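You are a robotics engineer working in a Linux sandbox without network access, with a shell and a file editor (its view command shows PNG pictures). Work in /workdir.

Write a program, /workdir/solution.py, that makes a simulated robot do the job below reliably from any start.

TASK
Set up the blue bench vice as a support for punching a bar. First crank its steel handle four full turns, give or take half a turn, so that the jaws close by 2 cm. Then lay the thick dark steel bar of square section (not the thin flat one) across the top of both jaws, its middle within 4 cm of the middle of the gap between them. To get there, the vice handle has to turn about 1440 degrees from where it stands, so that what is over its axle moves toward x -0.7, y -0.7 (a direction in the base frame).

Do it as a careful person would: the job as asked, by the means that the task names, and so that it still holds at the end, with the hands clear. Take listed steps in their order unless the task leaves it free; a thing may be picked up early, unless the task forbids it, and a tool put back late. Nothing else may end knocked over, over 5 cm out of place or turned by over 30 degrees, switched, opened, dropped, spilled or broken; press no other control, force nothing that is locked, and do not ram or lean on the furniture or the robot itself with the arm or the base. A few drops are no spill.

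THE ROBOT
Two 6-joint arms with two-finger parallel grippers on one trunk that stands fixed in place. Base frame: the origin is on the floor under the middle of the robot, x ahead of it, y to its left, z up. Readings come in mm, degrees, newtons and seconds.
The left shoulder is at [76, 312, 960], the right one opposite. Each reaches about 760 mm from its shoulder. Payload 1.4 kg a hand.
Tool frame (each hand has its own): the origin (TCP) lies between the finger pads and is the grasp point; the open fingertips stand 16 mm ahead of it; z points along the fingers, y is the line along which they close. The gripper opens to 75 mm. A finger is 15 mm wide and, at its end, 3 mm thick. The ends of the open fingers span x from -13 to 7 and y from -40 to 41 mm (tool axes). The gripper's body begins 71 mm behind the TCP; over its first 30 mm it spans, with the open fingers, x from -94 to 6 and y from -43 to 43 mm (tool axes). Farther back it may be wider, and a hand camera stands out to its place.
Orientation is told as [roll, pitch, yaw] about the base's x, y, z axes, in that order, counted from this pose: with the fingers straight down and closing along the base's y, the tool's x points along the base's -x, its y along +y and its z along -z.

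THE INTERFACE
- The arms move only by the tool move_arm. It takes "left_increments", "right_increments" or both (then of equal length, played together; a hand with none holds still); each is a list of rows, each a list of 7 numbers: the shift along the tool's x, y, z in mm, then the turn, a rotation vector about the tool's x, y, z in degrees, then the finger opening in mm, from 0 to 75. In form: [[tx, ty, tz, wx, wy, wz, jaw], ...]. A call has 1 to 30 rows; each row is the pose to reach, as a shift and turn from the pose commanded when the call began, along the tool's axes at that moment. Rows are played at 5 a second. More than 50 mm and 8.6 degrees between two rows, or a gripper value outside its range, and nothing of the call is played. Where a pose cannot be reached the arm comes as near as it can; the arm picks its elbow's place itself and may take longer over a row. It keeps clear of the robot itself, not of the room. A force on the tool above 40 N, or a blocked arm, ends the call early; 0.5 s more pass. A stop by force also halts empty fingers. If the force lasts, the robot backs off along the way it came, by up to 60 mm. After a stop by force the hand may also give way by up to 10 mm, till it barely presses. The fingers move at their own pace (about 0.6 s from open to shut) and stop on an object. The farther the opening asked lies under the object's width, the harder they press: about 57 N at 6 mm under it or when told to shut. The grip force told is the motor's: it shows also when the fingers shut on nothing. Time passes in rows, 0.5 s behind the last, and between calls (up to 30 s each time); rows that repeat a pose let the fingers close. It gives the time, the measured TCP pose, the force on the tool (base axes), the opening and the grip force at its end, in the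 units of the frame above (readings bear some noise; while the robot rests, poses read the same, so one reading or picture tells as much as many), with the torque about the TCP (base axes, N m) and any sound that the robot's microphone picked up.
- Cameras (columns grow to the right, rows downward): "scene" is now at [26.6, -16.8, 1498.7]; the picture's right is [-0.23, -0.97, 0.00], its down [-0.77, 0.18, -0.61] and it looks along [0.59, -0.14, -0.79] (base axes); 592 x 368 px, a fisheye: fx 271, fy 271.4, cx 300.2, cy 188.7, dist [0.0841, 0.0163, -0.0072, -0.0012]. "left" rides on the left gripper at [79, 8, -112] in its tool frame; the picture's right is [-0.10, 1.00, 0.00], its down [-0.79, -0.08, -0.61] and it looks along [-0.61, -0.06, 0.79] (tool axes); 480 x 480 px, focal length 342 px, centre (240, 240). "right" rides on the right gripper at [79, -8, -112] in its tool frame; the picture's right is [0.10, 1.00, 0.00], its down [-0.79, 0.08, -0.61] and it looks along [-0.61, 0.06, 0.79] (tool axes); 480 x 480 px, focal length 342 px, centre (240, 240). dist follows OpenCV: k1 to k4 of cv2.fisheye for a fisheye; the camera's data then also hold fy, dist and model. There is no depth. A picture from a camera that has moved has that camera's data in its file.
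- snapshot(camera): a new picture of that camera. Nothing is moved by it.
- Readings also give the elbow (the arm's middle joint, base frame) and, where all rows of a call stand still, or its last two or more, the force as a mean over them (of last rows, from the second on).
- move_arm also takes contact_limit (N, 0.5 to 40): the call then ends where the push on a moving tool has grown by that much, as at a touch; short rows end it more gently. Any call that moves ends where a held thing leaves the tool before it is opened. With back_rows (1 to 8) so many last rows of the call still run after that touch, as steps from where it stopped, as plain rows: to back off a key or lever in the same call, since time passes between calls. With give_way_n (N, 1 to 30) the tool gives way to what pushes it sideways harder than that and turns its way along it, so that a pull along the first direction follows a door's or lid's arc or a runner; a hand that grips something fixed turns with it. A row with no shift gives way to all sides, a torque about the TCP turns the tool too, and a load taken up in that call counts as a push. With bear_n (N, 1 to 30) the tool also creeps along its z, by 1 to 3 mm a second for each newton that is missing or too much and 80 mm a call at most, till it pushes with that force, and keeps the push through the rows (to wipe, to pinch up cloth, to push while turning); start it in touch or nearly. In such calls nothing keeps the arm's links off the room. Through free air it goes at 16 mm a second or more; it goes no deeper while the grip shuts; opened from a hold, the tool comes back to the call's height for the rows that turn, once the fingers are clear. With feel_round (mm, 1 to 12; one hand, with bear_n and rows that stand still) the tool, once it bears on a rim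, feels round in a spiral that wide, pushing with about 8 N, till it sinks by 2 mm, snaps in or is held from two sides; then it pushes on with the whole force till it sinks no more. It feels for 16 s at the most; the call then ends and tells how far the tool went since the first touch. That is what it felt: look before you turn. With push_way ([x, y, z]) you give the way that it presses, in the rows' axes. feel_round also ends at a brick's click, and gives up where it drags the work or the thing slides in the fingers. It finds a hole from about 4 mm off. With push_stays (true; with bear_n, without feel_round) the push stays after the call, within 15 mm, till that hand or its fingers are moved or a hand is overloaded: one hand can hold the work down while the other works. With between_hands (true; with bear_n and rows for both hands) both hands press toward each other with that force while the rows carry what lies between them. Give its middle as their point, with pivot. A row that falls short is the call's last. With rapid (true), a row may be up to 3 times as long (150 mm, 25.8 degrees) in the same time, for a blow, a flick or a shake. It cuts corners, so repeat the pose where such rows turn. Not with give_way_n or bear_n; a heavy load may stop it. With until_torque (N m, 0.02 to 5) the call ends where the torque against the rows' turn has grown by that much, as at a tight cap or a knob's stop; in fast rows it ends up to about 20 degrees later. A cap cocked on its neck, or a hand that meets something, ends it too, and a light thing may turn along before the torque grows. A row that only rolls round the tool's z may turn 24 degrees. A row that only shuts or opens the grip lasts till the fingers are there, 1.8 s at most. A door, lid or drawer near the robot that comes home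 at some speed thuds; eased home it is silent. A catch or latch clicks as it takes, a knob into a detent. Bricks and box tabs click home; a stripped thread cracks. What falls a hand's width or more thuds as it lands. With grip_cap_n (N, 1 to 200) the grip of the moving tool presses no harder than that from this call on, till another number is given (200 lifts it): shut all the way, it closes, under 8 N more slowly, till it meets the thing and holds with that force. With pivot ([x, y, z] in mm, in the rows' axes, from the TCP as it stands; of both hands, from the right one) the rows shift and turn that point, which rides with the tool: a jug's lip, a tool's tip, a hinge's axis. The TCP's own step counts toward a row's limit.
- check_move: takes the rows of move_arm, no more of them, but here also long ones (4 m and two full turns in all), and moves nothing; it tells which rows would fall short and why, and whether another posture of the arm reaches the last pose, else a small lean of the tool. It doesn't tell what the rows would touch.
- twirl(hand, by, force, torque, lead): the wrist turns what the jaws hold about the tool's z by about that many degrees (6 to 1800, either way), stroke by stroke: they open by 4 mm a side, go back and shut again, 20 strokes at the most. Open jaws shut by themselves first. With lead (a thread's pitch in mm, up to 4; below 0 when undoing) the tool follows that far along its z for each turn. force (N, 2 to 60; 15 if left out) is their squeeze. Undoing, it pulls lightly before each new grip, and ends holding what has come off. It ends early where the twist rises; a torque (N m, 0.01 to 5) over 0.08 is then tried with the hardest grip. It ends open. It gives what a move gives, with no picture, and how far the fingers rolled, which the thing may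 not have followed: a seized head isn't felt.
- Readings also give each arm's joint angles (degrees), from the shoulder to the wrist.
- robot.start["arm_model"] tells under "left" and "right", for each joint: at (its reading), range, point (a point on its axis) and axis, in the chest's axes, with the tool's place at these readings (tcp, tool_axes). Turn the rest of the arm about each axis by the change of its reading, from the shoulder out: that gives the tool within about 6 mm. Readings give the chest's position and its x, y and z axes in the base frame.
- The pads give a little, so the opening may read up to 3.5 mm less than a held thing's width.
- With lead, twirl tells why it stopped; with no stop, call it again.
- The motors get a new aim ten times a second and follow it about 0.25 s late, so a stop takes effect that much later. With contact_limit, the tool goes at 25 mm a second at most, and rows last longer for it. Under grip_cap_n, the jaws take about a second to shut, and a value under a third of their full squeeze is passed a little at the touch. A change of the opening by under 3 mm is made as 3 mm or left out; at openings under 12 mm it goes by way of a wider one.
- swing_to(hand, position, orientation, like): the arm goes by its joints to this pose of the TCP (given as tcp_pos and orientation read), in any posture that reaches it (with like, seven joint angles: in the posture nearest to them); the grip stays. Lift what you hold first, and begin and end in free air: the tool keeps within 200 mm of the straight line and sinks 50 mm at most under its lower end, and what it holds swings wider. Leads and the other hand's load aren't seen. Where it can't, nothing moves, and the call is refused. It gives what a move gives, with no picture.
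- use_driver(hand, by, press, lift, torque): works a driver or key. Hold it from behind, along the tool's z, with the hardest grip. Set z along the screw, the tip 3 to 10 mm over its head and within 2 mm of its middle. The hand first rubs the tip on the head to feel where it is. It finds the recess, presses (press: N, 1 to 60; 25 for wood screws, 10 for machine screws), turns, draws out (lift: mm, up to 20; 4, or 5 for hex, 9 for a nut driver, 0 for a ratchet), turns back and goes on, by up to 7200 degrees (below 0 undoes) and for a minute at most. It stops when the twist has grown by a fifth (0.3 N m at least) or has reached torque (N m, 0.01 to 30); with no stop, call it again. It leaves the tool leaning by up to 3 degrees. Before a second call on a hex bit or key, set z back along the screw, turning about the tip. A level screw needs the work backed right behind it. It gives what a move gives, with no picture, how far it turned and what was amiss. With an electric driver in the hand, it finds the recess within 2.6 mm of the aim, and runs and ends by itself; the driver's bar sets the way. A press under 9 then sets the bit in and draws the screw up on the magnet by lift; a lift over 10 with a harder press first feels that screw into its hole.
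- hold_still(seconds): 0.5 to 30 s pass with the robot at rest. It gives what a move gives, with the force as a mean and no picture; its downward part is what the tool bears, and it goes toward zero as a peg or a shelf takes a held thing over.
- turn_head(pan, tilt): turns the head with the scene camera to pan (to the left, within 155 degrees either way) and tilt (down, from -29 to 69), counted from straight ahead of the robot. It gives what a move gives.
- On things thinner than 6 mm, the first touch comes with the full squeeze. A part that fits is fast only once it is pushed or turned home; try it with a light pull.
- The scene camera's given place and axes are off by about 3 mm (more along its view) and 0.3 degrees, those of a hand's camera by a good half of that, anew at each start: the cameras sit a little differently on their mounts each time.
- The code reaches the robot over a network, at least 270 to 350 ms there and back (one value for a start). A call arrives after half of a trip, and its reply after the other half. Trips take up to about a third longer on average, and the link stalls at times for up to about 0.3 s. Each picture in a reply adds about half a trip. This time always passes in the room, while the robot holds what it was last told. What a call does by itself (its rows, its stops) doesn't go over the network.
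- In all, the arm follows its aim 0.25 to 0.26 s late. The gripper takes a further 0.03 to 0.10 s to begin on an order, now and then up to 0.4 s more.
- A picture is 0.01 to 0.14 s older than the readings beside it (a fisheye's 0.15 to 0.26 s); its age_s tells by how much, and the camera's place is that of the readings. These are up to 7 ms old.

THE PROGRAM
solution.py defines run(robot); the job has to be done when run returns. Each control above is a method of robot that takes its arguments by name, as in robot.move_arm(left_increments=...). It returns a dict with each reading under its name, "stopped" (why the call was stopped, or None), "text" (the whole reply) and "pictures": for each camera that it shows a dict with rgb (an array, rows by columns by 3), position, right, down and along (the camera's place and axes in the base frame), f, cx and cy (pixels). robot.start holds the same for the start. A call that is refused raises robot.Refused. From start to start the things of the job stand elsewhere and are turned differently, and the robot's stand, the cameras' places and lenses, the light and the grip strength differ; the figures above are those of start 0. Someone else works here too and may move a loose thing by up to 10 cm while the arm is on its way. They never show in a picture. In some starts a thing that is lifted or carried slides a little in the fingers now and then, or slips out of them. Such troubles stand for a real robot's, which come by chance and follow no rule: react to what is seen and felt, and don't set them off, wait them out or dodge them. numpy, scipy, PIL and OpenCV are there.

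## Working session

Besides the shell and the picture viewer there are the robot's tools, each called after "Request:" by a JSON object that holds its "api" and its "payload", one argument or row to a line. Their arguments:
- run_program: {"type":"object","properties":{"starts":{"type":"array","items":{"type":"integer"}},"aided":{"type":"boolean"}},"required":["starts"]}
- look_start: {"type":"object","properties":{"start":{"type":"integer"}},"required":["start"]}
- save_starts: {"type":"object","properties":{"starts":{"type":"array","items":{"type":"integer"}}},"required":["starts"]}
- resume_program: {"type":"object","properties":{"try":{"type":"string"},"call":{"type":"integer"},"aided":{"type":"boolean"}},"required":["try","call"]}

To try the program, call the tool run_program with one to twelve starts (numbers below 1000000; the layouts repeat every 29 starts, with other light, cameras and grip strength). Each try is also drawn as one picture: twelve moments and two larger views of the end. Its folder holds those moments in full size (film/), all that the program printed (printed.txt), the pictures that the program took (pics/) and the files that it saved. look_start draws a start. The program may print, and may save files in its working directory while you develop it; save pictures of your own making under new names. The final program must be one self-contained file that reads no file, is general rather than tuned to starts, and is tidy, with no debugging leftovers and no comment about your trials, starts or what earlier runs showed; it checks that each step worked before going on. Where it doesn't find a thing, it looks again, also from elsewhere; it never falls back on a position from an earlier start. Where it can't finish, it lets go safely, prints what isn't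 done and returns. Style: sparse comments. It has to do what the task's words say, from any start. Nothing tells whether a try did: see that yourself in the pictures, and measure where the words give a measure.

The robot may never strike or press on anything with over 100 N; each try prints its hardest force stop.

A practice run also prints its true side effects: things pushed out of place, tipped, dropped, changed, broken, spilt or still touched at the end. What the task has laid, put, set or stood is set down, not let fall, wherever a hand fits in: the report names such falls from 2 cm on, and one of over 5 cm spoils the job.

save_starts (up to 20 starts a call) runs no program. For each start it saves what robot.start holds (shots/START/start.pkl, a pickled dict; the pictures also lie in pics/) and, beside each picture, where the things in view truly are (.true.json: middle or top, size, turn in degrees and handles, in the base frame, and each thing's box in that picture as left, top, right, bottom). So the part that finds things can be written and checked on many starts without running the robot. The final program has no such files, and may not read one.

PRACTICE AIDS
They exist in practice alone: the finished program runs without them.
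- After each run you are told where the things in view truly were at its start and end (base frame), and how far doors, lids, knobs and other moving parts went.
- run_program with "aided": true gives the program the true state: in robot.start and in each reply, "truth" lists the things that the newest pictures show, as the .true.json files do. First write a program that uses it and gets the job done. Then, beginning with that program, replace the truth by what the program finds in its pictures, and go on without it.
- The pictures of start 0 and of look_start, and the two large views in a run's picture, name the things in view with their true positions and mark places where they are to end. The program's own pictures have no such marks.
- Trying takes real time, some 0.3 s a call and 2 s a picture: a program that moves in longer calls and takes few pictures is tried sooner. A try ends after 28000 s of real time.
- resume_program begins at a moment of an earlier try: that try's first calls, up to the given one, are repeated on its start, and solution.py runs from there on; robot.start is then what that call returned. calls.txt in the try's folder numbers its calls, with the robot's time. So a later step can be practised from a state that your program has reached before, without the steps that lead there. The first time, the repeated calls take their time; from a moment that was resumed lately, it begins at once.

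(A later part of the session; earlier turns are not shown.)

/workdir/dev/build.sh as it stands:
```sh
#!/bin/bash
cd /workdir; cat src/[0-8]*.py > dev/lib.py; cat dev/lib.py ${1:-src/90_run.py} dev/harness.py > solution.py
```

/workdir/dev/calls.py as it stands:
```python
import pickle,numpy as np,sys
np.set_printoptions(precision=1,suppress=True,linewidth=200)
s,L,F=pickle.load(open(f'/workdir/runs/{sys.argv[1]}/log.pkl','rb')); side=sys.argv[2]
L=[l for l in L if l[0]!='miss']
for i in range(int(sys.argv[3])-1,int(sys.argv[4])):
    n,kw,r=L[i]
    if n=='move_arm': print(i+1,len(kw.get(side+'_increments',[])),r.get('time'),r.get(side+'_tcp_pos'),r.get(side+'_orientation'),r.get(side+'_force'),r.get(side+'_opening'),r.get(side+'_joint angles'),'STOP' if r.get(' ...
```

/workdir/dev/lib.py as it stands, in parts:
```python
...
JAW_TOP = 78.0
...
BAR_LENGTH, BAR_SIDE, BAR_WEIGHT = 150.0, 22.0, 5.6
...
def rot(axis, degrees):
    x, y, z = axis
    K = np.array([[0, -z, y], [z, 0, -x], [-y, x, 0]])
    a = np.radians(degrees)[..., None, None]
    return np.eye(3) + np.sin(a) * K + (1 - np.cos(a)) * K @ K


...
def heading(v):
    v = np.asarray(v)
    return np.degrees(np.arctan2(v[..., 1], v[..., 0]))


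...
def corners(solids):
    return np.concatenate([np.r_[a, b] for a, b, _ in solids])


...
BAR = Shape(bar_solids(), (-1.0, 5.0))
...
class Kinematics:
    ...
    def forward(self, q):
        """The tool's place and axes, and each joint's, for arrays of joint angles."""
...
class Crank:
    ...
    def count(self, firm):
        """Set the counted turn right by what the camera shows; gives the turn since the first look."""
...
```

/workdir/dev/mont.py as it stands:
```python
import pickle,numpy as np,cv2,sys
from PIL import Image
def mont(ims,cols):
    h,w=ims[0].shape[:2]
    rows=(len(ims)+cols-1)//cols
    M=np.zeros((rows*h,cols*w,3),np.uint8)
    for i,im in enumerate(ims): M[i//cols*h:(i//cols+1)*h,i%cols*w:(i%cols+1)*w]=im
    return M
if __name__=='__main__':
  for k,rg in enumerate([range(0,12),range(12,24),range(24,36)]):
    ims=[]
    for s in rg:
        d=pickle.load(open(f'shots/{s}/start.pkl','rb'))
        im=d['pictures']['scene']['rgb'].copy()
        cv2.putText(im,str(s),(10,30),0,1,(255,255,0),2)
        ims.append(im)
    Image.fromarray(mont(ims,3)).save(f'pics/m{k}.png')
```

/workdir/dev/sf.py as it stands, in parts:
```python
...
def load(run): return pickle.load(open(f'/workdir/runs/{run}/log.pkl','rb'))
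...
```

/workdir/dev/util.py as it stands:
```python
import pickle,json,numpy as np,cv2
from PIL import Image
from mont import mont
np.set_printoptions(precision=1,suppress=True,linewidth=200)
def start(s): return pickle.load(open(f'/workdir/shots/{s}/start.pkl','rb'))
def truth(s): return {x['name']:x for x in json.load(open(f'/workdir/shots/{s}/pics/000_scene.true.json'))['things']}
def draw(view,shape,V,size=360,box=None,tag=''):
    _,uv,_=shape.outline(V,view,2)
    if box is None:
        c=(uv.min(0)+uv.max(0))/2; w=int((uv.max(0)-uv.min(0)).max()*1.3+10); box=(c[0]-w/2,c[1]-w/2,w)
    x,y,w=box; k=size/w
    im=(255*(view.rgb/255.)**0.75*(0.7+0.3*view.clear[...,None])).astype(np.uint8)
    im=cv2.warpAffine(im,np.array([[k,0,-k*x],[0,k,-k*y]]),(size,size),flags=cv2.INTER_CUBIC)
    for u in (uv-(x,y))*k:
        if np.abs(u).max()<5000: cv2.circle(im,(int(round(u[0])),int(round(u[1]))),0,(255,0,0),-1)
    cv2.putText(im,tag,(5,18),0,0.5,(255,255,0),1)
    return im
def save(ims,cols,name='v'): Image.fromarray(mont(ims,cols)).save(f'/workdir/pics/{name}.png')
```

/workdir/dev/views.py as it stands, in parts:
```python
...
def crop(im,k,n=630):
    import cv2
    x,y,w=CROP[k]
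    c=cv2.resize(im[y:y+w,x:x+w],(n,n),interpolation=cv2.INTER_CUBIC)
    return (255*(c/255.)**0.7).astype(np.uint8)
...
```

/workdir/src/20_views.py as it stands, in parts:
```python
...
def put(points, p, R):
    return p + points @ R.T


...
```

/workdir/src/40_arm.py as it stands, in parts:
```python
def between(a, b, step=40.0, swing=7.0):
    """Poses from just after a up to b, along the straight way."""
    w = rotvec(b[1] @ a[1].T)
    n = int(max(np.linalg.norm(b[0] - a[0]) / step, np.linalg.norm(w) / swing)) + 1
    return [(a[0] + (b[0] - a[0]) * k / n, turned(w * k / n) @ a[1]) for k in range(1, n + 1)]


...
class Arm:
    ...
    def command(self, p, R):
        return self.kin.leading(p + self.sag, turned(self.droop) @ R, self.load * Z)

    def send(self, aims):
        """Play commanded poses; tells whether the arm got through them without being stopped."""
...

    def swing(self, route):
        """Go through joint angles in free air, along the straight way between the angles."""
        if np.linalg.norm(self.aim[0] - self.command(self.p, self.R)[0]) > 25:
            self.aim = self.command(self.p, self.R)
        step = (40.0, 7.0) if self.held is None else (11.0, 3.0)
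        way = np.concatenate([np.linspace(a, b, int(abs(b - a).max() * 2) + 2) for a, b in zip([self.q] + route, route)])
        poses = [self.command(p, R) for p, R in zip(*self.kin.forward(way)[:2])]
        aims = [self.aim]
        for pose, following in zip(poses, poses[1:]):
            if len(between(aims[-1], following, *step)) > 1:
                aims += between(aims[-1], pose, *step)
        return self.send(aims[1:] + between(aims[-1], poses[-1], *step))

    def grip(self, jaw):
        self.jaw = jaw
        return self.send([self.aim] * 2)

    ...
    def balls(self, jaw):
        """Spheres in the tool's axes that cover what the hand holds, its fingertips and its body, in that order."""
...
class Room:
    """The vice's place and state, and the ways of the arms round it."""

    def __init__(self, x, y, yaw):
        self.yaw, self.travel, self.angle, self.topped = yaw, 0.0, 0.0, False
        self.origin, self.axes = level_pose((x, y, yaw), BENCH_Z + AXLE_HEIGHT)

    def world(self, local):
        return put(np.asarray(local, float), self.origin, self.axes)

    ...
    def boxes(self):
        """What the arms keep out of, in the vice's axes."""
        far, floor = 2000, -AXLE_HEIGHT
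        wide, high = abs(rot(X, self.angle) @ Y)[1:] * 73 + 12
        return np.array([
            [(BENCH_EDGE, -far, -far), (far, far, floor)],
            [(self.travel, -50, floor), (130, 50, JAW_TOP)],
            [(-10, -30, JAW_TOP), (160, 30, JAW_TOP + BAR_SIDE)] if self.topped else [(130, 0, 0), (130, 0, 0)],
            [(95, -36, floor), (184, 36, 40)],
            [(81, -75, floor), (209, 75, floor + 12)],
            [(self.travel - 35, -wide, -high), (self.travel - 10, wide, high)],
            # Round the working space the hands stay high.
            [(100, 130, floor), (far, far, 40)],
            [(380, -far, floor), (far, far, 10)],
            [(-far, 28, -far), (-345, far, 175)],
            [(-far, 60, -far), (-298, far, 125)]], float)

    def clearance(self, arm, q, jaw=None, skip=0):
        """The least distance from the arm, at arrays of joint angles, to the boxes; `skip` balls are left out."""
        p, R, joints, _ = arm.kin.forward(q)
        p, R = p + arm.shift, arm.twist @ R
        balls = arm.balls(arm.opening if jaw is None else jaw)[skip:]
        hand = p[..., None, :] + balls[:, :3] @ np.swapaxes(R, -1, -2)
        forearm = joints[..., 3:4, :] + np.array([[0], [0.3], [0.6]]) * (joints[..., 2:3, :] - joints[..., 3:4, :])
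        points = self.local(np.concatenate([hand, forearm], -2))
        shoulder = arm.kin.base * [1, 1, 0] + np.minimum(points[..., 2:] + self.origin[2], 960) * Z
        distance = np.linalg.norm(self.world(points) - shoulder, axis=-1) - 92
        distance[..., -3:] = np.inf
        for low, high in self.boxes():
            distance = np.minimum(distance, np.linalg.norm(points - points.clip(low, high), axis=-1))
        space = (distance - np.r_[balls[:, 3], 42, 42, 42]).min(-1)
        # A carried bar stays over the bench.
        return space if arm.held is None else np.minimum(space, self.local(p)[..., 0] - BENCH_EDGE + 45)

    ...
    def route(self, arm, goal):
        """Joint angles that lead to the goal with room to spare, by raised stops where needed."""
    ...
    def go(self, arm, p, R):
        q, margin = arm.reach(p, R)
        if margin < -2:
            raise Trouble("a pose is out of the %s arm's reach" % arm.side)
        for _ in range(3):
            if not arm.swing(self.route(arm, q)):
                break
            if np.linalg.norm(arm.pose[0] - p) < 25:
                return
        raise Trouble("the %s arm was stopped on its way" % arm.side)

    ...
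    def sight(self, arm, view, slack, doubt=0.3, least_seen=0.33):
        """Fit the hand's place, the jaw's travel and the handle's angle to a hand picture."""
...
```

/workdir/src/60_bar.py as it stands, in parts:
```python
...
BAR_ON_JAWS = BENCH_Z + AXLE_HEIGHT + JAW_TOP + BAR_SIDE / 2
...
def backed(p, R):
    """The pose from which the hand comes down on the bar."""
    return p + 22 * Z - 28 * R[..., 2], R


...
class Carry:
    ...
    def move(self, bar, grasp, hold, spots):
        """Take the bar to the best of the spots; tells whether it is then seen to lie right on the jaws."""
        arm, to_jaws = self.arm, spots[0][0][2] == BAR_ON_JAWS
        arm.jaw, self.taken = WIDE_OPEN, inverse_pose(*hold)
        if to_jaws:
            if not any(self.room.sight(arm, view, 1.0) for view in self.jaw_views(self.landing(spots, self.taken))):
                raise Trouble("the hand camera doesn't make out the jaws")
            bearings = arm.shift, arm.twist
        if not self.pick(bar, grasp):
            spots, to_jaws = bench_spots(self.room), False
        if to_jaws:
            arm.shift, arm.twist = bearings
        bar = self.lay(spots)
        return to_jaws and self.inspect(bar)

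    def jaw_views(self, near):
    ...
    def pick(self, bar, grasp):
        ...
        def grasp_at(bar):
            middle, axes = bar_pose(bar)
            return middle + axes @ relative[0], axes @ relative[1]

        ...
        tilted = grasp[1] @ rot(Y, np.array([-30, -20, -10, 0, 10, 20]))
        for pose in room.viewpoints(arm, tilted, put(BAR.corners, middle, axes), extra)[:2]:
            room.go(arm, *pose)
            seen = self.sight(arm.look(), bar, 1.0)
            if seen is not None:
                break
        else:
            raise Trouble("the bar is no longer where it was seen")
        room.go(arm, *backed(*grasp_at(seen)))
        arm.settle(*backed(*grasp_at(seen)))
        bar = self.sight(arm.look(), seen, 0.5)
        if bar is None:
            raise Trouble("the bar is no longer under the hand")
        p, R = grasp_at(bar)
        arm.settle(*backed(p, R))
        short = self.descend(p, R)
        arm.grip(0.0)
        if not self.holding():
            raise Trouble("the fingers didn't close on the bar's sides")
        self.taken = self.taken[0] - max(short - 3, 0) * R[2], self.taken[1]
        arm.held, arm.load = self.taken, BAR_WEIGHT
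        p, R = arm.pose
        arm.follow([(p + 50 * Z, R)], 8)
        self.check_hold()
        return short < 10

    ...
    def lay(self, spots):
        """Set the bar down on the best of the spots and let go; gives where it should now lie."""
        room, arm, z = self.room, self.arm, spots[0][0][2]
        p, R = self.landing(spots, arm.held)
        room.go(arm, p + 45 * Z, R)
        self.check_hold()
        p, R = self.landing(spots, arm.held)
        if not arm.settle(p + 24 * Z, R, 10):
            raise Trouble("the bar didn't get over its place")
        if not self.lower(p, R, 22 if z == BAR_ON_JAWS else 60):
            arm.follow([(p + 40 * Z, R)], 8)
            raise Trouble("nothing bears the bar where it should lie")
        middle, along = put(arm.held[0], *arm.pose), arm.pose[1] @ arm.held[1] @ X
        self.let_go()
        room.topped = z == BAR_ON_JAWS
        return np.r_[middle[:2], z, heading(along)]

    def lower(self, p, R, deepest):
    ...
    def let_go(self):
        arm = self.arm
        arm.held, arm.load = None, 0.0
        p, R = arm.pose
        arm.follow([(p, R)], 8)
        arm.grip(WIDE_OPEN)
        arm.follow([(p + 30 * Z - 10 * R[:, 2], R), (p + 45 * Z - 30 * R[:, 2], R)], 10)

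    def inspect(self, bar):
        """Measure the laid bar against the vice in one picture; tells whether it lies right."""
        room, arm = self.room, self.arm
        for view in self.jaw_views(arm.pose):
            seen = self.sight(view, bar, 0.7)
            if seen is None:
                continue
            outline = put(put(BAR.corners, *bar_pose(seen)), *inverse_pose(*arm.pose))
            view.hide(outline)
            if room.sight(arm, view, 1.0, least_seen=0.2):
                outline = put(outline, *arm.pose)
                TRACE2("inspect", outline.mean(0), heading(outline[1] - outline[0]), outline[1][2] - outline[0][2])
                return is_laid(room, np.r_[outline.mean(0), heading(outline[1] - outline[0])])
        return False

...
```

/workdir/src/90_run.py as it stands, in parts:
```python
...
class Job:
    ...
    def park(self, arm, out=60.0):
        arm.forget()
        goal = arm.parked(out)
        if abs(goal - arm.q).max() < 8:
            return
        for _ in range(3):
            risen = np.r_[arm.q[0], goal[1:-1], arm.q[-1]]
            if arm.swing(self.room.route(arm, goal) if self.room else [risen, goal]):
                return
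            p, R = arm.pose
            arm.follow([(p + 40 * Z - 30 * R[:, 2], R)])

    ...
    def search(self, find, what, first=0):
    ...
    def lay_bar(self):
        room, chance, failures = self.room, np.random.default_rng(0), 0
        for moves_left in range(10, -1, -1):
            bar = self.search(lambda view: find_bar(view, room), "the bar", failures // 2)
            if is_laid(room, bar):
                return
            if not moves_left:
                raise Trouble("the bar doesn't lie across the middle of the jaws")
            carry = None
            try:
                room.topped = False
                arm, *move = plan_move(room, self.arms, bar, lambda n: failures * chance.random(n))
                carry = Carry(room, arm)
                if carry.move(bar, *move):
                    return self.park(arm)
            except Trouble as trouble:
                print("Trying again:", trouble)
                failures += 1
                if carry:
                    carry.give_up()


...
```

Request:
{"api": "run_program", "payload": {
  "starts": [2001,2002,2003,2004,2005,2006,2007,2008,2009,2010,2011,2012],
  "aided": false
}}

```text
start 2001: the program ran to its end; ended at 259 s after 129 calls; force stops 0; side effects: none; picture: runs/019_start2001/film.png
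truly, at the start (base frame, mm): vice handle middle [550.0, 172.0, 810.0], turned to -0.0 degrees (shut 0.0, open 2448.0); square steel bar middle [507.0, -153.0, 771.0], turned 62.0 degrees; vice jaw middle [610.0, 111.0, 825.0], slid to -0.0 (shut 0.0, open 34.0)
truly, at the end (base frame, mm): vice handle middle [564.0, 158.0, 810.0], turned to 1432.8 degrees (shut 0.0, open 2448.0); square steel bar middle [620.0, 104.0, 899.0], turned -46.0 degrees; vice jaw middle [624.0, 97.0, 825.0], slid to 19.9 (shut 0.0, open 34.0); work gloves middle [375.0, 729.0, 973.0], turned 35.0 degrees; top tool cabinet drawer middle [219.0, 784.0, 872.0], slid to 0.0 (shut 0.0, open 375.0); second tool cabinet drawer middle [219.0, 784.0, 779.0], slid to 0.0 (shut 0.0, open 375.0)
truly, parts that move: vice handle turns from 0 (shut) to 2448 (open) degrees: -0 at the start, -0 to 1432.8 on the way, 1432.8 at the end; vice jaw slides from 0 (shut) to 34 (open) mm: -0 at the start, -0 to 19.9 on the way, 19.9 at the end; top tool cabinet drawer slides from 0 (shut) to 375 (open) mm: 0 at the start, 0 to 0 on the way, 0 at the end; second tool cabinet drawer slides from 0 (shut) to 375 (open) mm: 0 at the start, 0 to 0 on the way, 0 at the end
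Done: the jaws are closed by 4 turns and the bar lies across them.

start 2002: the program ran to its end; ended at 194 s after 100 calls; force stops 0; side effects: none; picture: runs/019_start2002/film.png
truly, at the start (base frame, mm): vice handle middle [549.0, 172.0, 810.0], turned to -0.0 degrees (shut 0.0, open 2448.0); square steel bar middle [552.0, -24.0, 771.0], turned 153.0 degrees; vice jaw middle [610.0, 111.0, 825.0], slid to -0.0 (shut 0.0, open 34.0)
truly, at the end (base frame, mm): vice handle middle [564.0, 158.0, 810.0], turned to 1433.8 degrees (shut 0.0, open 2448.0); square steel bar middle [618.0, 104.0, 899.0], turned 134.0 degrees; vice jaw middle [624.0, 97.0, 825.0], slid to 19.9 (shut 0.0, open 34.0); work gloves middle [375.0, 730.0, 973.0], turned 35.0 degrees; top tool cabinet drawer middle [218.0, 784.0, 872.0], slid to 0.0 (shut 0.0, open 375.0); second tool cabinet drawer middle [218.0, 784.0, 779.0], slid to 0.0 (shut 0.0, open 375.0)
truly, parts that move: vice handle turns from 0 (shut) to 2448 (open) degrees: -0 at the start, -0 to 1433.8 on the way, 1433.8 at the end; vice jaw slides from 0 (shut) to 34 (open) mm: -0 at the start, -0 to 19.9 on the way, 19.9 at the end; top tool cabinet drawer slides from 0 (shut) to 375 (open) mm: 0 at the start, 0 to 0 on the way, 0 at the end; second tool cabinet drawer slides from 0 (shut) to 375 (open) mm: 0 at the start, 0 to 0 on the way, 0 at the end
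Done: the jaws are closed by 4 turns and the bar lies across them.

start 2003: the program ran to its end; ended at 258 s after 131 calls; force stops 0; side effects: none; picture: runs/019_start2003/film.png
truly, at the start (base frame, mm): vice handle middle [479.0, 172.0, 810.0], turned to -0.0 degrees (shut 0.0, open 2448.0); square steel bar middle [556.0, -98.0, 771.0], turned -152.0 degrees; vice jaw middle [540.0, 111.0, 825.0], slid to -0.0 (shut 0.0, open 34.0)
truly, at the end (base frame, mm): vice handle middle [493.0, 158.0, 810.0], turned to 1435.9 degrees (shut 0.0, open 2448.0); square steel bar middle [540.0, 108.0, 899.0], turned 135.0 degrees; vice jaw middle [554.0, 97.0, 825.0], slid to 19.9 (shut 0.0, open 34.0); work gloves middle [304.0, 729.0, 973.0], turned 35.0 degrees; top tool cabinet drawer middle [148.0, 784.0, 872.0], slid to 0.0 (shut 0.0, open 375.0); ear defenders middle [141.0, 919.0, 1001.0], turned -25.0 degrees; second tool cabinet drawer middle [148.0, 784.0, 779.0], slid to 0.0 (shut 0.0, open 375.0)
truly, parts that move: vice handle turns from 0 (shut) to 2448 (open) degrees: -0 at the start, -0 to 1435.9 on the way, 1435.9 at the end; vice jaw slides from 0 (shut) to 34 (open) mm: -0 at the start, -0 to 19.9 on the way, 19.9 at the end; top tool cabinet drawer slides from 0 (shut) to 375 (open) mm: 0 at the start, 0 to 0 on the way, 0 at the end; second tool cabinet drawer slides from 0 (shut) to 375 (open) mm: 0 at the start, 0 to 0 on the way, 0 at the end
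Done: the jaws are closed by 4 turns and the bar lies across them.

start 2004: the program ran to its end; ended at 238 s after 115 calls; force stops 1, the hardest at 40 N; side effects: none; picture: runs/019_start2004/film.png
truly, at the start (base frame, mm): vice handle middle [549.0, 172.0, 810.0], turned to -0.0 degrees (shut 0.0, open 2448.0); square steel bar middle [575.0, -40.0, 771.0], turned -65.0 degrees; vice jaw middle [610.0, 111.0, 825.0], slid to -0.0 (shut 0.0, open 34.0); work gloves middle [375.0, 730.0, 973.0], turned 35.0 degrees; top tool cabinet drawer middle [218.0, 784.0, 872.0], slid to 0.0 (shut 0.0, open 375.0); second tool cabinet drawer middle [218.0, 784.0, 779.0], slid to 0.0 (shut 0.0, open 375.0); ear defenders middle [212.0, 919.0, 1001.0], turned -25.0 degrees; third tool cabinet drawer middle [218.0, 784.0, 685.0], slid to 0.0 (shut 0.0, open 375.0)
truly, at the end (base frame, mm): vice handle middle [564.0, 158.0, 810.0], turned to 1436.9 degrees (shut 0.0, open 2448.0); square steel bar middle [617.0, 107.0, 899.0], turned -46.0 degrees; vice jaw middle [624.0, 97.0, 825.0], slid to 20.0 (shut 0.0, open 34.0); work gloves middle [375.0, 730.0, 973.0], turned 35.0 degrees; top tool cabinet drawer middle [218.0, 784.0, 872.0], slid to 0.0 (shut 0.0, open 375.0); second tool cabinet drawer middle [218.0, 784.0, 779.0], slid to 0.0 (shut 0.0, open 375.0)
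truly, parts that move: vice handle turns from 0 (shut) to 2448 (open) degrees: -0 at the start, -0 to 1436.9 on the way, 1436.9 at the end; vice jaw slides from 0 (shut) to 34 (open) mm: -0 at the start, -0 to 20 on the way, 20 at the end; top tool cabinet drawer slides from 0 (shut) to 375 (open) mm: 0 at the start, 0 to 0 on the way, 0 at the end; second tool cabinet drawer slides from 0 (shut) to 375 (open) mm: 0 at the start, 0 to 0 on the way, 0 at the end; third tool cabinet drawer slides from 0 (shut) to 375 (open) mm: 0 at the start, 0 to 0 on the way, 0 at the end
Trying again: the left arm was stopped on its way
Done: the jaws are closed by 4 turns and the bar lies across them.

start 2005: the program ran to its end; ended at 266 s after 132 calls; force stops 0; side effects: none; picture: runs/019_start2005/film.png
truly, at the start (base frame, mm): vice handle middle [514.0, 137.0, 810.0], turned to -0.0 degrees (shut 0.0, open 2448.0); square steel bar middle [570.0, -132.0, 771.0], turned 54.0 degrees; vice jaw middle [575.0, 76.0, 825.0], slid to -0.0 (shut 0.0, open 34.0)
truly, at the end (base frame, mm): vice handle middle [528.0, 122.0, 810.0], turned to 1443.3 degrees (shut 0.0, open 2448.0); square steel bar middle [579.0, 68.0, 899.0], turned -47.0 degrees; vice jaw middle [589.0, 62.0, 825.0], slid to 20.0 (shut 0.0, open 34.0); work gloves middle [339.0, 694.0, 973.0], turned 35.0 degrees; top tool cabinet drawer middle [183.0, 749.0, 872.0], slid to 0.0 (shut 0.0, open 375.0); ear defenders middle [176.0, 884.0, 1001.0], turned -25.0 degrees; second tool cabinet drawer middle [183.0, 749.0, 779.0], slid to 0.0 (shut 0.0, open 375.0)
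truly, parts that move: vice handle turns from 0 (shut) to 2448 (open) degrees: -0 at the start, -0 to 1443.3 on the way, 1443.3 at the end; vice jaw slides from 0 (shut) to 34 (open) mm: -0 at the start, -0 to 20 on the way, 20 at the end; top tool cabinet drawer slides from 0 (shut) to 375 (open) mm: 0 at the start, 0 to 0 on the way, 0 at the end; second tool cabinet drawer slides from 0 (shut) to 375 (open) mm: 0 at the start, 0 to 0 on the way, 0 at the end
Done: the jaws are closed by 4 turns and the bar lies across them.

start 2006: the program ran to its end; ended at 207 s after 103 calls; force stops 0; side effects: none; picture: runs/019_start2006/film.png
truly, at the start (base frame, mm): vice handle middle [550.0, 172.0, 810.0], turned to -0.0 degrees (shut 0.0, open 2448.0); square steel bar middle [543.0, -105.0, 771.0], turned -53.0 degrees; vice jaw middle [610.0, 111.0, 825.0], slid to -0.0 (shut 0.0, open 34.0)
truly, at the end (base frame, mm): vice handle middle [564.0, 158.0, 810.0], turned to 1433.1 degrees (shut 0.0, open 2448.0); square steel bar middle [630.0, 98.0, 899.0], turned -45.0 degrees; vice jaw middle [624.0, 97.0, 825.0], slid to 19.9 (shut 0.0, open 34.0); work gloves middle [375.0, 729.0, 973.0], turned 35.0 degrees; top tool cabinet drawer middle [219.0, 784.0, 872.0], slid to 0.0 (shut 0.0, open 375.0); second tool cabinet drawer middle [219.0, 784.0, 779.0], slid to 0.0 (shut 0.0, open 375.0)
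truly, parts that move: vice handle turns from 0 (shut) to 2448 (open) degrees: -0 at the start, -0 to 1433.1 on the way, 1433.1 at the end; vice jaw slides from 0 (shut) to 34 (open) mm: -0 at the start, -0 to 19.9 on the way, 19.9 at the end; top tool cabinet drawer slides from 0 (shut) to 375 (open) mm: 0 at the start, 0 to 0 on the way, 0 at the end; second tool cabinet drawer slides from 0 (shut) to 375 (open) mm: 0 at the start, 0 to 0 on the way, 0 at the end
Done: the jaws are closed by 4 turns and the bar lies across them.

start 2007: the program ran to its end; ended at 211 s after 106 calls; force stops 0; side effects: none; picture: runs/019_start2007/film.png
truly, at the start (base frame, mm): vice handle middle [549.0, 172.0, 810.0], turned to -0.0 degrees (shut 0.0, open 2448.0); square steel bar middle [452.0, -92.0, 771.0], turned -89.0 degrees; vice jaw middle [610.0, 111.0, 825.0], slid to -0.0 (shut 0.0, open 34.0); work gloves middle [375.0, 730.0, 973.0], turned 35.0 degrees; top tool cabinet drawer middle [218.0, 784.0, 872.0], slid to 0.0 (shut 0.0, open 375.0); second tool cabinet drawer middle [218.0, 784.0, 779.0], slid to 0.0 (shut 0.0, open 375.0); ear defenders middle [212.0, 919.0, 1001.0], turned -25.0 degrees; third tool cabinet drawer middle [218.0, 784.0, 685.0], slid to 0.0 (shut 0.0, open 375.0)
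truly, at the end (base frame, mm): vice handle middle [564.0, 158.0, 810.0], turned to 1436.7 degrees (shut 0.0, open 2448.0); square steel bar middle [619.0, 105.0, 899.0], turned -47.0 degrees; vice jaw middle [624.0, 97.0, 825.0], slid to 20.0 (shut 0.0, open 34.0); work gloves middle [375.0, 730.0, 973.0], turned 35.0 degrees; top tool cabinet drawer middle [218.0, 784.0, 872.0], slid to 0.0 (shut 0.0, open 375.0); second tool cabinet drawer middle [218.0, 784.0, 779.0], slid to 0.0 (shut 0.0, open 375.0)
truly, parts that move: vice handle turns from 0 (shut) to 2448 (open) degrees: -0 at the start, -0 to 1436.7 on the way, 1436.7 at the end; vice jaw slides from 0 (shut) to 34 (open) mm: -0 at the start, -0 to 20 on the way, 20 at the end; top tool cabinet drawer slides from 0 (shut) to 375 (open) mm: 0 at the start, 0 to 0 on the way, 0 at the end; second tool cabinet drawer slides from 0 (shut) to 375 (open) mm: 0 at the start, 0 to 0 on the way, 0 at the end; third tool cabinet drawer slides from 0 (shut) to 375 (open) mm: 0 at the start, 0 to 0 on the way, 0 at the end
Done: the jaws are closed by 4 turns and the bar lies across them.

start 2008: the program ran to its end; ended at 215 s after 105 calls; force stops 0; side effects: none; picture: runs/019_start2008/film.png
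truly, at the start (base frame, mm): vice handle middle [585.0, 137.0, 810.0], turned to -0.0 degrees (shut 0.0, open 2448.0); square steel bar middle [511.0, -179.0, 771.0], turned -30.0 degrees; vice jaw middle [646.0, 76.0, 825.0], slid to -0.0 (shut 0.0, open 34.0); work gloves middle [410.0, 694.0, 973.0], turned 35.0 degrees; top tool cabinet drawer middle [254.0, 749.0, 872.0], slid to 0.0 (shut 0.0, open 375.0); second tool cabinet drawer middle [254.0, 749.0, 779.0], slid to 0.0 (shut 0.0, open 375.0); ear defenders middle [247.0, 884.0, 1001.0], turned -25.0 degrees; third tool cabinet drawer middle [254.0, 749.0, 685.0], slid to 0.0 (shut 0.0, open 375.0)
truly, at the end (base frame, mm): vice handle middle [599.0, 123.0, 810.0], turned to 1434.5 degrees (shut 0.0, open 2448.0); square steel bar middle [664.0, 64.0, 899.0], turned -46.0 degrees; vice jaw middle [660.0, 62.0, 825.0], slid to 19.9 (shut 0.0, open 34.0); work gloves middle [410.0, 694.0, 973.0], turned 35.0 degrees; top tool cabinet drawer middle [254.0, 749.0, 872.0], slid to 0.0 (shut 0.0, open 375.0); ear defenders middle [247.0, 884.0, 1001.0], turned -25.0 degrees; second tool cabinet drawer middle [254.0, 749.0, 779.0], slid to 0.0 (shut 0.0, open 375.0)
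truly, parts that move: vice handle turns from 0 (shut) to 2448 (open) degrees: -0 at the start, -0 to 1434.5 on the way, 1434.5 at the end; vice jaw slides from 0 (shut) to 34 (open) mm: -0 at the start, -0 to 19.9 on the way, 19.9 at the end; top tool cabinet drawer slides from 0 (shut) to 375 (open) mm: 0 at the start, 0 to 0 on the way, 0 at the end; second tool cabinet drawer slides from 0 (shut) to 375 (open) mm: 0 at the start, 0 to 0 on the way, 0 at the end; third tool cabinet drawer slides from 0 (shut) to 375 (open) mm: 0 at the start, 0 to 0 on the way, 0 at the end
Done: the jaws are closed by 4 turns and the bar lies across them.

start 2009: the program ran to its end; ended at 204 s after 105 calls; force stops 0; side effects: none; picture: runs/019_start2009/film.png
truly, at the start (base frame, mm): vice handle middle [514.0, 137.0, 810.0], turned to -0.0 degrees (shut 0.0, open 2448.0); square steel bar middle [513.0, -71.0, 771.0], turned 162.0 degrees; vice jaw middle [575.0, 76.0, 825.0], slid to -0.0 (shut 0.0, open 34.0)
truly, at the end (base frame, mm): vice handle middle [528.0, 122.0, 810.0], turned to 1437.5 degrees (shut 0.0, open 2448.0); square steel bar middle [581.0, 71.0, 899.0], turned 135.0 degrees; vice jaw middle [589.0, 62.0, 825.0], slid to 20.0 (shut 0.0, open 34.0); work gloves middle [339.0, 694.0, 973.0], turned 35.0 degrees; top tool cabinet drawer middle [183.0, 749.0, 872.0], slid to 0.0 (shut 0.0, open 375.0); ear defenders middle [176.0, 884.0, 1001.0], turned -25.0 degrees; second tool cabinet drawer middle [183.0, 749.0, 779.0], slid to 0.0 (shut 0.0, open 375.0)
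truly, parts that move: vice handle turns from 0 (shut) to 2448 (open) degrees: -0 at the start, -0 to 1437.5 on the way, 1437.5 at the end; vice jaw slides from 0 (shut) to 34 (open) mm: -0 at the start, -0 to 20 on the way, 20 at the end; top tool cabinet drawer slides from 0 (shut) to 375 (open) mm: 0 at the start, 0 to 0 on the way, 0 at the end; second tool cabinet drawer slides from 0 (shut) to 375 (open) mm: 0 at the start, 0 to 0 on the way, 0 at the end
Done: the jaws are closed by 4 turns and the bar lies across them.

start 2010: the program ran to its end; ended at 273 s after 132 calls; force stops 0; side effects: none; picture: runs/019_start2010/film.png
truly, at the start (base frame, mm): vice handle middle [585.0, 137.0, 810.0], turned to -0.0 degrees (shut 0.0, open 2448.0); square steel bar middle [506.0, -203.0, 771.0], turned 67.0 degrees; vice jaw middle [646.0, 76.0, 825.0], slid to -0.0 (shut 0.0, open 34.0)
truly, at the end (base frame, mm): vice handle middle [599.0, 122.0, 810.0], turned to 1438.8 degrees (shut 0.0, open 2448.0); square steel bar middle [651.0, 72.0, 899.0], turned -44.0 degrees; vice jaw middle [660.0, 62.0, 825.0], slid to 20.0 (shut 0.0, open 34.0); work gloves middle [410.0, 694.0, 973.0], turned 35.0 degrees; top tool cabinet drawer middle [254.0, 749.0, 872.0], slid to 0.0 (shut 0.0, open 375.0); second tool cabinet drawer middle [254.0, 749.0, 779.0], slid to 0.0 (shut 0.0, open 375.0)
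truly, parts that move: vice handle turns from 0 (shut) to 2448 (open) degrees: -0 at the start, -0 to 1438.8 on the way, 1438.8 at the end; vice jaw slides from 0 (shut) to 34 (open) mm: -0 at the start, -0 to 20 on the way, 20 at the end; top tool cabinet drawer slides from 0 (shut) to 375 (open) mm: 0 at the start, 0 to 0 on the way, 0 at the end; second tool cabinet drawer slides from 0 (shut) to 375 (open) mm: 0 at the start, 0 to 0 on the way, 0 at the end
Done: the jaws are closed by 4 turns and the bar lies across them.

start 2011: the program ran to its end; ended at 194 s after 100 calls; force stops 0; side effects: none; picture: runs/019_start2011/film.png
truly, at the start (base frame, mm): vice handle middle [510.0, -267.0, 810.0], turned to -0.0 degrees (shut 0.0, open 2448.0); square steel bar middle [297.0, -384.0, 771.0], turned 157.0 degrees; vice jaw middle [510.0, -353.0, 825.0], slid to -0.0 (shut 0.0, open 34.0); top tool cabinet drawer middle [709.0, 400.0, 872.0], slid to 0.0 (shut 0.0, open 375.0)
truly, at the end (base frame, mm): vice handle middle [510.0, -287.0, 810.0], turned to 1443.1 degrees (shut 0.0, open 2448.0); square steel bar middle [515.0, -361.0, 899.0], turned 89.0 degrees; vice jaw middle [510.0, -373.0, 825.0], slid to 20.0 (shut 0.0, open 34.0)
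truly, parts that move: vice handle turns from 0 (shut) to 2448 (open) degrees: -0 at the start, -0 to 1443.1 on the way, 1443.1 at the end; vice jaw slides from 0 (shut) to 34 (open) mm: -0 at the start, -0 to 20 on the way, 20 at the end; top tool cabinet drawer slides from 0 (shut) to 375 (open) mm: 0 at the start, 0 to 0 on the way, 0 at the end
Done: the jaws are closed by 4 turns and the bar lies across them.

start 2012: the program ran to its end; ended at 267 s after 133 calls; force stops 0; side effects: none; picture: runs/019_start2012/film.png
truly, at the start (base frame, mm): vice handle middle [585.0, 136.0, 810.0], turned to -0.0 degrees (shut 0.0, open 2448.0); square steel bar middle [556.0, -216.0, 771.0], turned 102.0 degrees; vice jaw middle [646.0, 76.0, 825.0], slid to -0.0 (shut 0.0, open 34.0)
truly, at the end (base frame, mm): vice handle middle [599.0, 122.0, 810.0], turned to 1435.8 degrees (shut 0.0, open 2448.0); square steel bar middle [652.0, 66.0, 899.0], turned 134.0 degrees; vice jaw middle [660.0, 62.0, 825.0], slid to 19.9 (shut 0.0, open 34.0); work gloves middle [410.0, 694.0, 973.0], turned 35.0 degrees; top tool cabinet drawer middle [254.0, 749.0, 872.0], slid to 0.0 (shut 0.0, open 375.0); second tool cabinet drawer middle [254.0, 749.0, 779.0], slid to 0.0 (shut 0.0, open 375.0)
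truly, parts that move: vice handle turns from 0 (shut) to 2448 (open) degrees: -0 at the start, -0 to 1435.8 on the way, 1435.8 at the end; vice jaw slides from 0 (shut) to 34 (open) mm: -0 at the start, -0 to 19.9 on the way, 19.9 at the end; top tool cabinet drawer slides from 0 (shut) to 375 (open) mm: 0 at the start, 0 to 0 on the way, 0 at the end; second tool cabinet drawer slides from 0 (shut) to 375 (open) mm: 0 at the start, 0 to 0 on the way, 0 at the end
Done: the jaws are closed by 4 turns and the bar lies across them.
```

```bash
cd /workdir && cp solution.py dev/final_v2.py; sed -n '70,92p' runs/019_start2004/calls.txt | cut -c1-170; ls runs/019_start2004/pics | grep png | tr '\n' ' '; bash dev/build.sh
```

```text
70 126.2 s move_arm
71 126.5 s snapshot
72 135.5 s move_arm
73 136.8 s turn_head
74 137.0 s snapshot
75 144.7 s move_arm
76 144.9 s snapshot
77 150.4 s move_arm
78 150.7 s snapshot
79 153.1 s move_arm
80 154.1 s move_arm
81 155.2 s move_arm
82 157.7 s move_arm
83 163.0 s move_arm
84 164.3 s turn_head
85 164.6 s snapshot
86 171.8 s move_arm
87 172.1 s snapshot
88 177.9 s move_arm
89 178.2 s snapshot
90 180.7 s move_arm
91 181.7 s move_arm
92 182.8 s move_arm
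000_left.png 000_right.png 000_scene.png 005_scene.png 008_left.png 011_left.png 014_left.png 088_left.png 091_left.png 095_scene.png 098_left.png 100_left.png 109_scene.png 111_left.png 114_left.png 118_left.png 127_left.png 131_left.png 143_left.png 
```

Request:
{"api": "run_program", "payload": {
  "starts": [2004],
  "aided": true
}}

```text
start 2004: the program ran to its end; ended at 201 s after 102 calls; force stops 0; side effects: none; picture: runs/020_start2004/film.png
truly, at the start (base frame, mm): vice handle middle [549.0, 172.0, 810.0], turned to -0.0 degrees (shut 0.0, open 2448.0); square steel bar middle [575.0, -40.0, 771.0], turned -65.0 degrees; vice jaw middle [610.0, 111.0, 825.0], slid to -0.0 (shut 0.0, open 34.0); work gloves middle [375.0, 730.0, 973.0], turned 35.0 degrees; top tool cabinet drawer middle [218.0, 784.0, 872.0], slid to 0.0 (shut 0.0, open 375.0); second tool cabinet drawer middle [218.0, 784.0, 779.0], slid to 0.0 (shut 0.0, open 375.0); ear defenders middle [212.0, 919.0, 1001.0], turned -25.0 degrees; third tool cabinet drawer middle [218.0, 784.0, 685.0], slid to 0.0 (shut 0.0, open 375.0)
truly, at the end (base frame, mm): vice handle middle [564.0, 158.0, 810.0], turned to 1438.1 degrees (shut 0.0, open 2448.0); square steel bar middle [618.0, 103.0, 899.0], turned -46.0 degrees; vice jaw middle [624.0, 97.0, 825.0], slid to 20.0 (shut 0.0, open 34.0); work gloves middle [375.0, 730.0, 973.0], turned 35.0 degrees; top tool cabinet drawer middle [218.0, 784.0, 872.0], slid to 0.0 (shut 0.0, open 375.0); second tool cabinet drawer middle [218.0, 784.0, 779.0], slid to 0.0 (shut 0.0, open 375.0)
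truly, parts that move: vice handle turns from 0 (shut) to 2448 (open) degrees: -0 at the start, -0 to 1438.1 on the way, 1438.1 at the end; vice jaw slides from 0 (shut) to 34 (open) mm: -0 at the start, -0 to 20 on the way, 20 at the end; top tool cabinet drawer slides from 0 (shut) to 375 (open) mm: 0 at the start, 0 to 0 on the way, 0 at the end; second tool cabinet drawer slides from 0 (shut) to 375 (open) mm: 0 at the start, 0 to 0 on the way, 0 at the end; third tool cabinet drawer slides from 0 (shut) to 375 (open) mm: 0 at the start, 0 to 0 on the way, 0 at the end
Done: the jaws are closed by 4 turns and the bar lies across them.
```

```bash
cd /workdir && sed -n '/plan/,/grip/p' runs/020_start2004/trace.txt | cut -c1-150; python dev/calls.py 020_start2004 left 73 82; cat > solution.py <<'E'
def run(robot):
    print('\n'.join(l for l in robot.start['text'].split('\n') if not l.startswith(('right','chest','head'))))
    robot.snapshot(camera='left'); robot.snapshot(camera='scene')
E
```

```text
[74] plan left hold [-7.5  0.   3.8] lean 55 q [ 30.4  57.6   0.   83.2 -14.9  78.1  -8.5] 57.47272824100716 to [74.4  0.  89. ] 0
[76] vice #8 [   1.    -0.7    1.4   -2.9    3.4    8.4   20.3 1438.6] e0.77 c0.30 s0.55 sc0.93 [1438.1, 20.0, [575.0, -40.0, 771.0], -65.0, 0]
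[78] bar #9 [ -1.2   1.1  -0.5   1.   -1.8  -2.2 577.9 -38.2 115.3] e0.85 c1.18 s0.92 sc1.15 [1438.1, 20.0, [575.0, -40.0, 771.0], -65.0, 0]
[81] settle True miss [0.2 0.7 0.6] [ 0.1 -0.1  0.1] sag [ 1.6 -0.4  7.6] [-0.6 -0.7 -0.1] err [-1.9  1.6  6.2] [-0.1  0.4  0.9]
[82] bar #10 [  0.3  -0.9  -0.1  -1.2   0.3  -2.  580.  -38.7 115.4] e0.84 c0.80 s1.00 sc1.12 [1438.1, 20.0, [575.0, -40.0, 771.0], -65.0, 0]
[83] settle True miss [ 2.1 -0.9  1.2] [-0.5  0.2  0.1] sag [ 1.6 -0.4  7.6] [-0.6 -0.7 -0.1] err [-3.   1.9  4.1] [ 0.2 -0.5  0.8]
[87] grip 0.0 21.8 [574.9 -34.3 778.2]
75 17 142.3 [555.1, 167.4, 975.9] [-0.2, -44.7, -43.7] [-5.4, 0.9, -1.3] 46.4 [9.5, 27.2, 0.0, 79.3, 34.2, 66.5, -25.8] 
77 9 148.0 [534.3, -41.1, 814.4] [-1.4, -36.0, -45.6] [-6.2, 4.5, 1.9] 46.4 [34.1, 56.2, 0.0, 64.1, 24.5, 81.9, -9.4] 
79 3 150.8 [556.1, -18.0, 797.0] [0.3, -53.9, -45.6] [5.2, -3.8, -1.2] 46.4 [29.9, 50.6, 0.0, 90.3, -13.9, 77.7, -9.4] 
80 1 151.8 [556.1, -18.0, 797.1] [0.3, -53.9, -45.6] [4.1, -3.2, -2.2] 46.4 [29.9, 50.6, 0.0, 90.3, -13.8, 77.7, -9.4] 
81 1 152.8 [558.0, -19.1, 806.0] [0.3, -55.2, -45.9] [4.8, -3.0, -1.9] 46.4 [29.7, 49.6, 0.0, 90.8, -14.6, 77.1, -9.4] 
```

Request:
{"api": "resume_program", "payload": {
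  "try": "019_start2004",
  "call": 79,
  "aided": true
}}

```text
start 2004: the program ran to its end; ended at 154 s after 2 calls; force stops 1, the hardest at 40 N; side effects: none; picture: runs/021_start2004/film.png
truly, at the start (base frame, mm): vice handle middle [549.0, 172.0, 810.0], turned to -0.0 degrees (shut 0.0, open 2448.0); square steel bar middle [575.0, -40.0, 771.0], turned -65.0 degrees; vice jaw middle [610.0, 111.0, 825.0], slid to -0.0 (shut 0.0, open 34.0); work gloves middle [375.0, 730.0, 973.0], turned 35.0 degrees; top tool cabinet drawer middle [218.0, 784.0, 872.0], slid to 0.0 (shut 0.0, open 375.0); second tool cabinet drawer middle [218.0, 784.0, 779.0], slid to 0.0 (shut 0.0, open 375.0); ear defenders middle [212.0, 919.0, 1001.0], turned -25.0 degrees; third tool cabinet drawer middle [218.0, 784.0, 685.0], slid to 0.0 (shut 0.0, open 375.0)
truly, at the end (base frame, mm): square steel bar middle [575.0, -40.0, 771.0], turned -65.0 degrees; vice jaw middle [624.0, 97.0, 825.0], slid to 20.0 (shut 0.0, open 34.0); spanner middle [842.0, -21.0, 764.0], turned 30.0 degrees; steel base plate middle [827.0, -191.0, 765.0], turned -45.0 degrees; open tin of paste wax middle [813.0, 177.0, 769.0], turned -45.0 degrees; drilled steel plate middle [767.0, -350.0, 766.0], turned -50.0 degrees; cleaning sponge middle [940.0, -106.0, 776.0]; safety goggles middle [979.0, 117.0, 797.0], turned -40.0 degrees
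truly, parts that move: vice handle turns from 0 (shut) to 2448 (open) degrees: -0 at the start, -0 to 1436.9 on the way, 1436.9 at the end; vice jaw slides from 0 (shut) to 34 (open) mm: -0 at the start, -0 to 20 on the way, 20 at the end; top tool cabinet drawer slides from 0 (shut) to 375 (open) mm: 0 at the start, 0 to 0 on the way, 0 at the end; second tool cabinet drawer slides from 0 (shut) to 375 (open) mm: 0 at the start, 0 to 0 on the way, 0 at the end; third tool cabinet drawer slides from 0 (shut) to 375 (open) mm: 0 at the start, 0 to 0 on the way, 0 at the end
time: 153.1
left_tcp_pos: [543.2, -37.8, 796.4]
left_orientation: [-1.5, -42.8, -45.1]
left_force: [0.3, -0.2, 1.1]
left_ft_torque: [0.03, 0.0, 0.0]
left_opening: 46.4
left_grasp_force: 0.0
left_joint angles: [32.9, 54.5, 0.0, 75.1, 8.5, 80.2, -9.1]
left_elbow: [257.2, 171.8, 1113.1]
left joints allow a turn about the tool's z of: [110.0, -130.0]
stops so far: 1, the hardest at 40 N
stopped in row 3 (left hand): the force on the tool passed its limit at 40 N (the readings are from after the stop); the commanded pose is now the measured one
```

```bash
cd /workdir && cp dev/final_v2.py solution.py; ls runs/021_start2004/pics; cd dev && python - <<'E'
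from util import *
import glob
ims=[np.array(Image.open(f).convert('RGB').resize((440,440))) for f in ['/workdir/runs/019_start2004/pics/100_left.png']+sorted(glob.glob('/workdir/runs/021_start2004/pics/*left.png'))[-1:]]
im=Image.open(sorted(glob.glob('/workdir/runs/021_start2004/pics/*scene.png'))[-1]).convert('RGB').crop((190,60,330,200)).resize((440,440),Image.BICUBIC)
save(ims+[np.array(im)],3)
E
python - <<'E'
import json
d=json.load(open('/workdir/runs/019_start2004/pics/100_left.json')); print({k:d[k] for k in d if k in('position','along')})
E
```

```text
104_left.json
104_left.png
105_scene.json
105_scene.png
{'position': [450.3, 57.6, 858.6], 'along': [0.6159, -0.7377, -0.2767]}
```

View /workdir/pics/v.png

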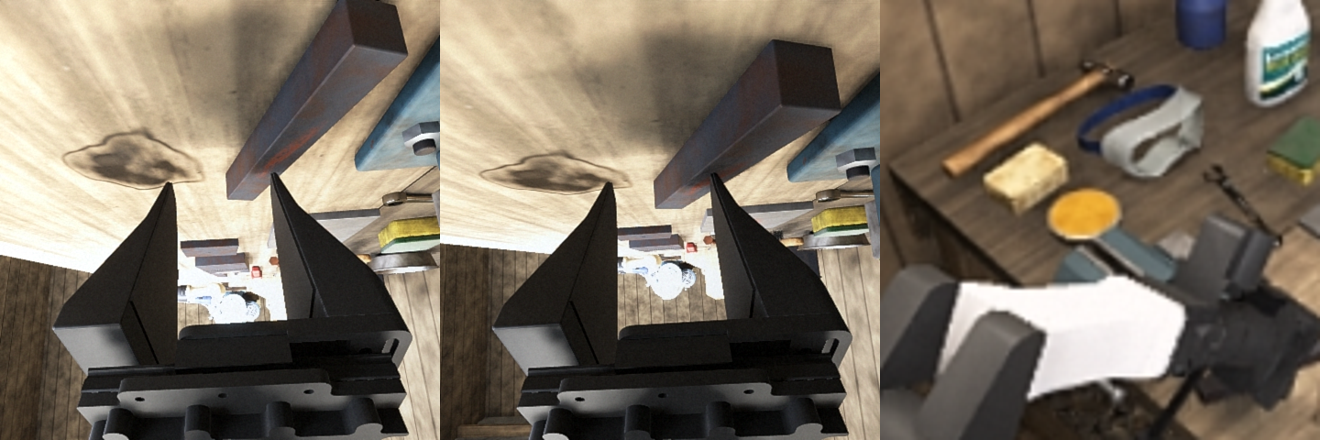

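```bash
cd /workdir && python - <<'E'
def sub(p,*pairs):
    s=open(p).read()
    for a,b in pairs:
        assert s.count(a)==1,(p,a,s.count(a)); s=s.replace(a,b)
    open(p,'w').write(s)
s=open('src/40_arm.py').read()
old=s[s.index("    def swing(self, route):"):s.index("    def grip(self, jaw):")]
sub('src/40_arm.py',
 (old,'''    def swing(self, route, room=None):
        """Go straight through joint angles in free air, slowly with a load or where the room is tight."""
        if np.linalg.norm(self.aim[0] - self.command(self.p, self.R)[0]) > 25:
            self.aim = self.command(self.p, self.R)
        way = np.concatenate([np.linspace(a, b, int(abs(b - a).max() * 3) + 2) for a, b in zip([self.q] + route, route)])
        space = room.clearance(self, way) if room else np.full(len(way), np.inf)
        steps = np.interp(space * (self.held is None), (25, 80), (11, 40))
        poses = [self.command(p, R) for p, R in zip(*self.kin.forward(way)[:2])]
        aims = [self.aim]
        for pose, following, step in zip(poses, poses[1:], steps):
            if len(between(aims[-1], following, step, 1.2 + step / 7)) > 1:
                aims += between(aims[-1], pose, step)
        return self.send(aims[1:] + between(aims[-1], poses[-1], steps[-1]))

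'''),
 ('''    """The vice's place and state, and the ways of the arms round it."""''','''    """The vice's place and state, where the bar lies, and the ways of the arms round them."""'''),
 ("self.yaw, self.travel, self.angle, self.topped = yaw, 0.0, 0.0, False","self.yaw, self.travel, self.angle, self.bar = yaw, 0.0, 0.0, None"),
 ("            [(-10, -30, JAW_TOP), (160, 30, JAW_TOP + BAR_SIDE)] if self.topped else [(130, 0, 0), (130, 0, 0)],\n",""),
 ('''    def clearance(self, arm, q, jaw=None, skip=0):
        """The least distance from the arm, at arrays of joint angles, to the boxes; `skip` balls are left out."""''',
  '''    def clearance(self, arm, q, jaw=None, skip=0):
        """The least space round the arm at arrays of joint angles.

        With `skip`, the hand is at work: that many of its balls and the lying bar are left out.
        """'''),
 ('''        space = (distance - np.r_[balls[:, 3], 42, 42, 42]).min(-1)
''','''        if self.bar is not None and not skip:
            beside = abs((self.world(points) - self.bar[:3]) @ rot(Z, self.bar[3])) - BAR.corners.max(0)
            distance = np.minimum(distance, np.linalg.norm(beside.clip(0), axis=-1))
        space = (distance - np.r_[balls[:, 3], 42, 42, 42]).min(-1)
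'''),
 ("if not arm.swing(self.route(arm, q)):","if not arm.swing(self.route(arm, q), self):"))
sub('src/60_bar.py',
 ("        arm.held, arm.load = self.taken, BAR_WEIGHT\n","        arm.held, arm.load, room.bar = self.taken, BAR_WEIGHT, None\n"),
 ("""        room.go(arm, *backed(*grasp_at(seen)))
""","""        room.bar = seen
        room.go(arm, *backed(*grasp_at(seen)))
"""),
 ('''let go; gives where it should now lie."""''','''let go."""'''),
 ("""        middle, along = put(arm.held[0], *arm.pose), arm.pose[1] @ arm.held[1] @ X
        self.let_go()
        room.topped = z == BAR_ON_JAWS
        return np.r_[middle[:2], z, heading(along)]
""","""        middle, along = put(arm.held[0], *arm.pose), arm.pose[1] @ arm.held[1] @ X
        room.bar = np.r_[middle[:2], z, heading(along)]
        self.let_go()
"""),
 ("""        bar = self.lay(spots)
        return to_jaws and self.inspect(bar)
""","""        self.lay(spots)
        return to_jaws and self.inspect()
"""),
 ("    def inspect(self, bar):","    def inspect(self):"),
 ("seen = self.sight(view, bar, 0.7)","seen = self.sight(view, room.bar, 0.7)"))
sub('src/90_run.py',
 ("if arm.swing(self.room.route(arm, goal) if self.room else [risen, goal]):","if arm.swing(self.room.route(arm, goal) if self.room else [risen, goal], self.room):"),
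 ("            bar = self.search(lambda view","            room.bar = bar = self.search(lambda view"),
 ("                room.topped = False\n",""))
E
grep -n topped src/*; bash dev/build.sh; python -c "import solution"; rm -f trace.txt
```

```text
src/40_arm.py:54:        """Play commanded poses; tells whether the arm got through them without being stopped."""
src/40_arm.py:61:            if reply["stopped"] or "out of reach" in reply["text"]:
src/40_arm.py:63:                return not reply["stopped"]
src/40_arm.py:221:        raise Trouble("the %s arm was stopped on its way" % arm.side)
```

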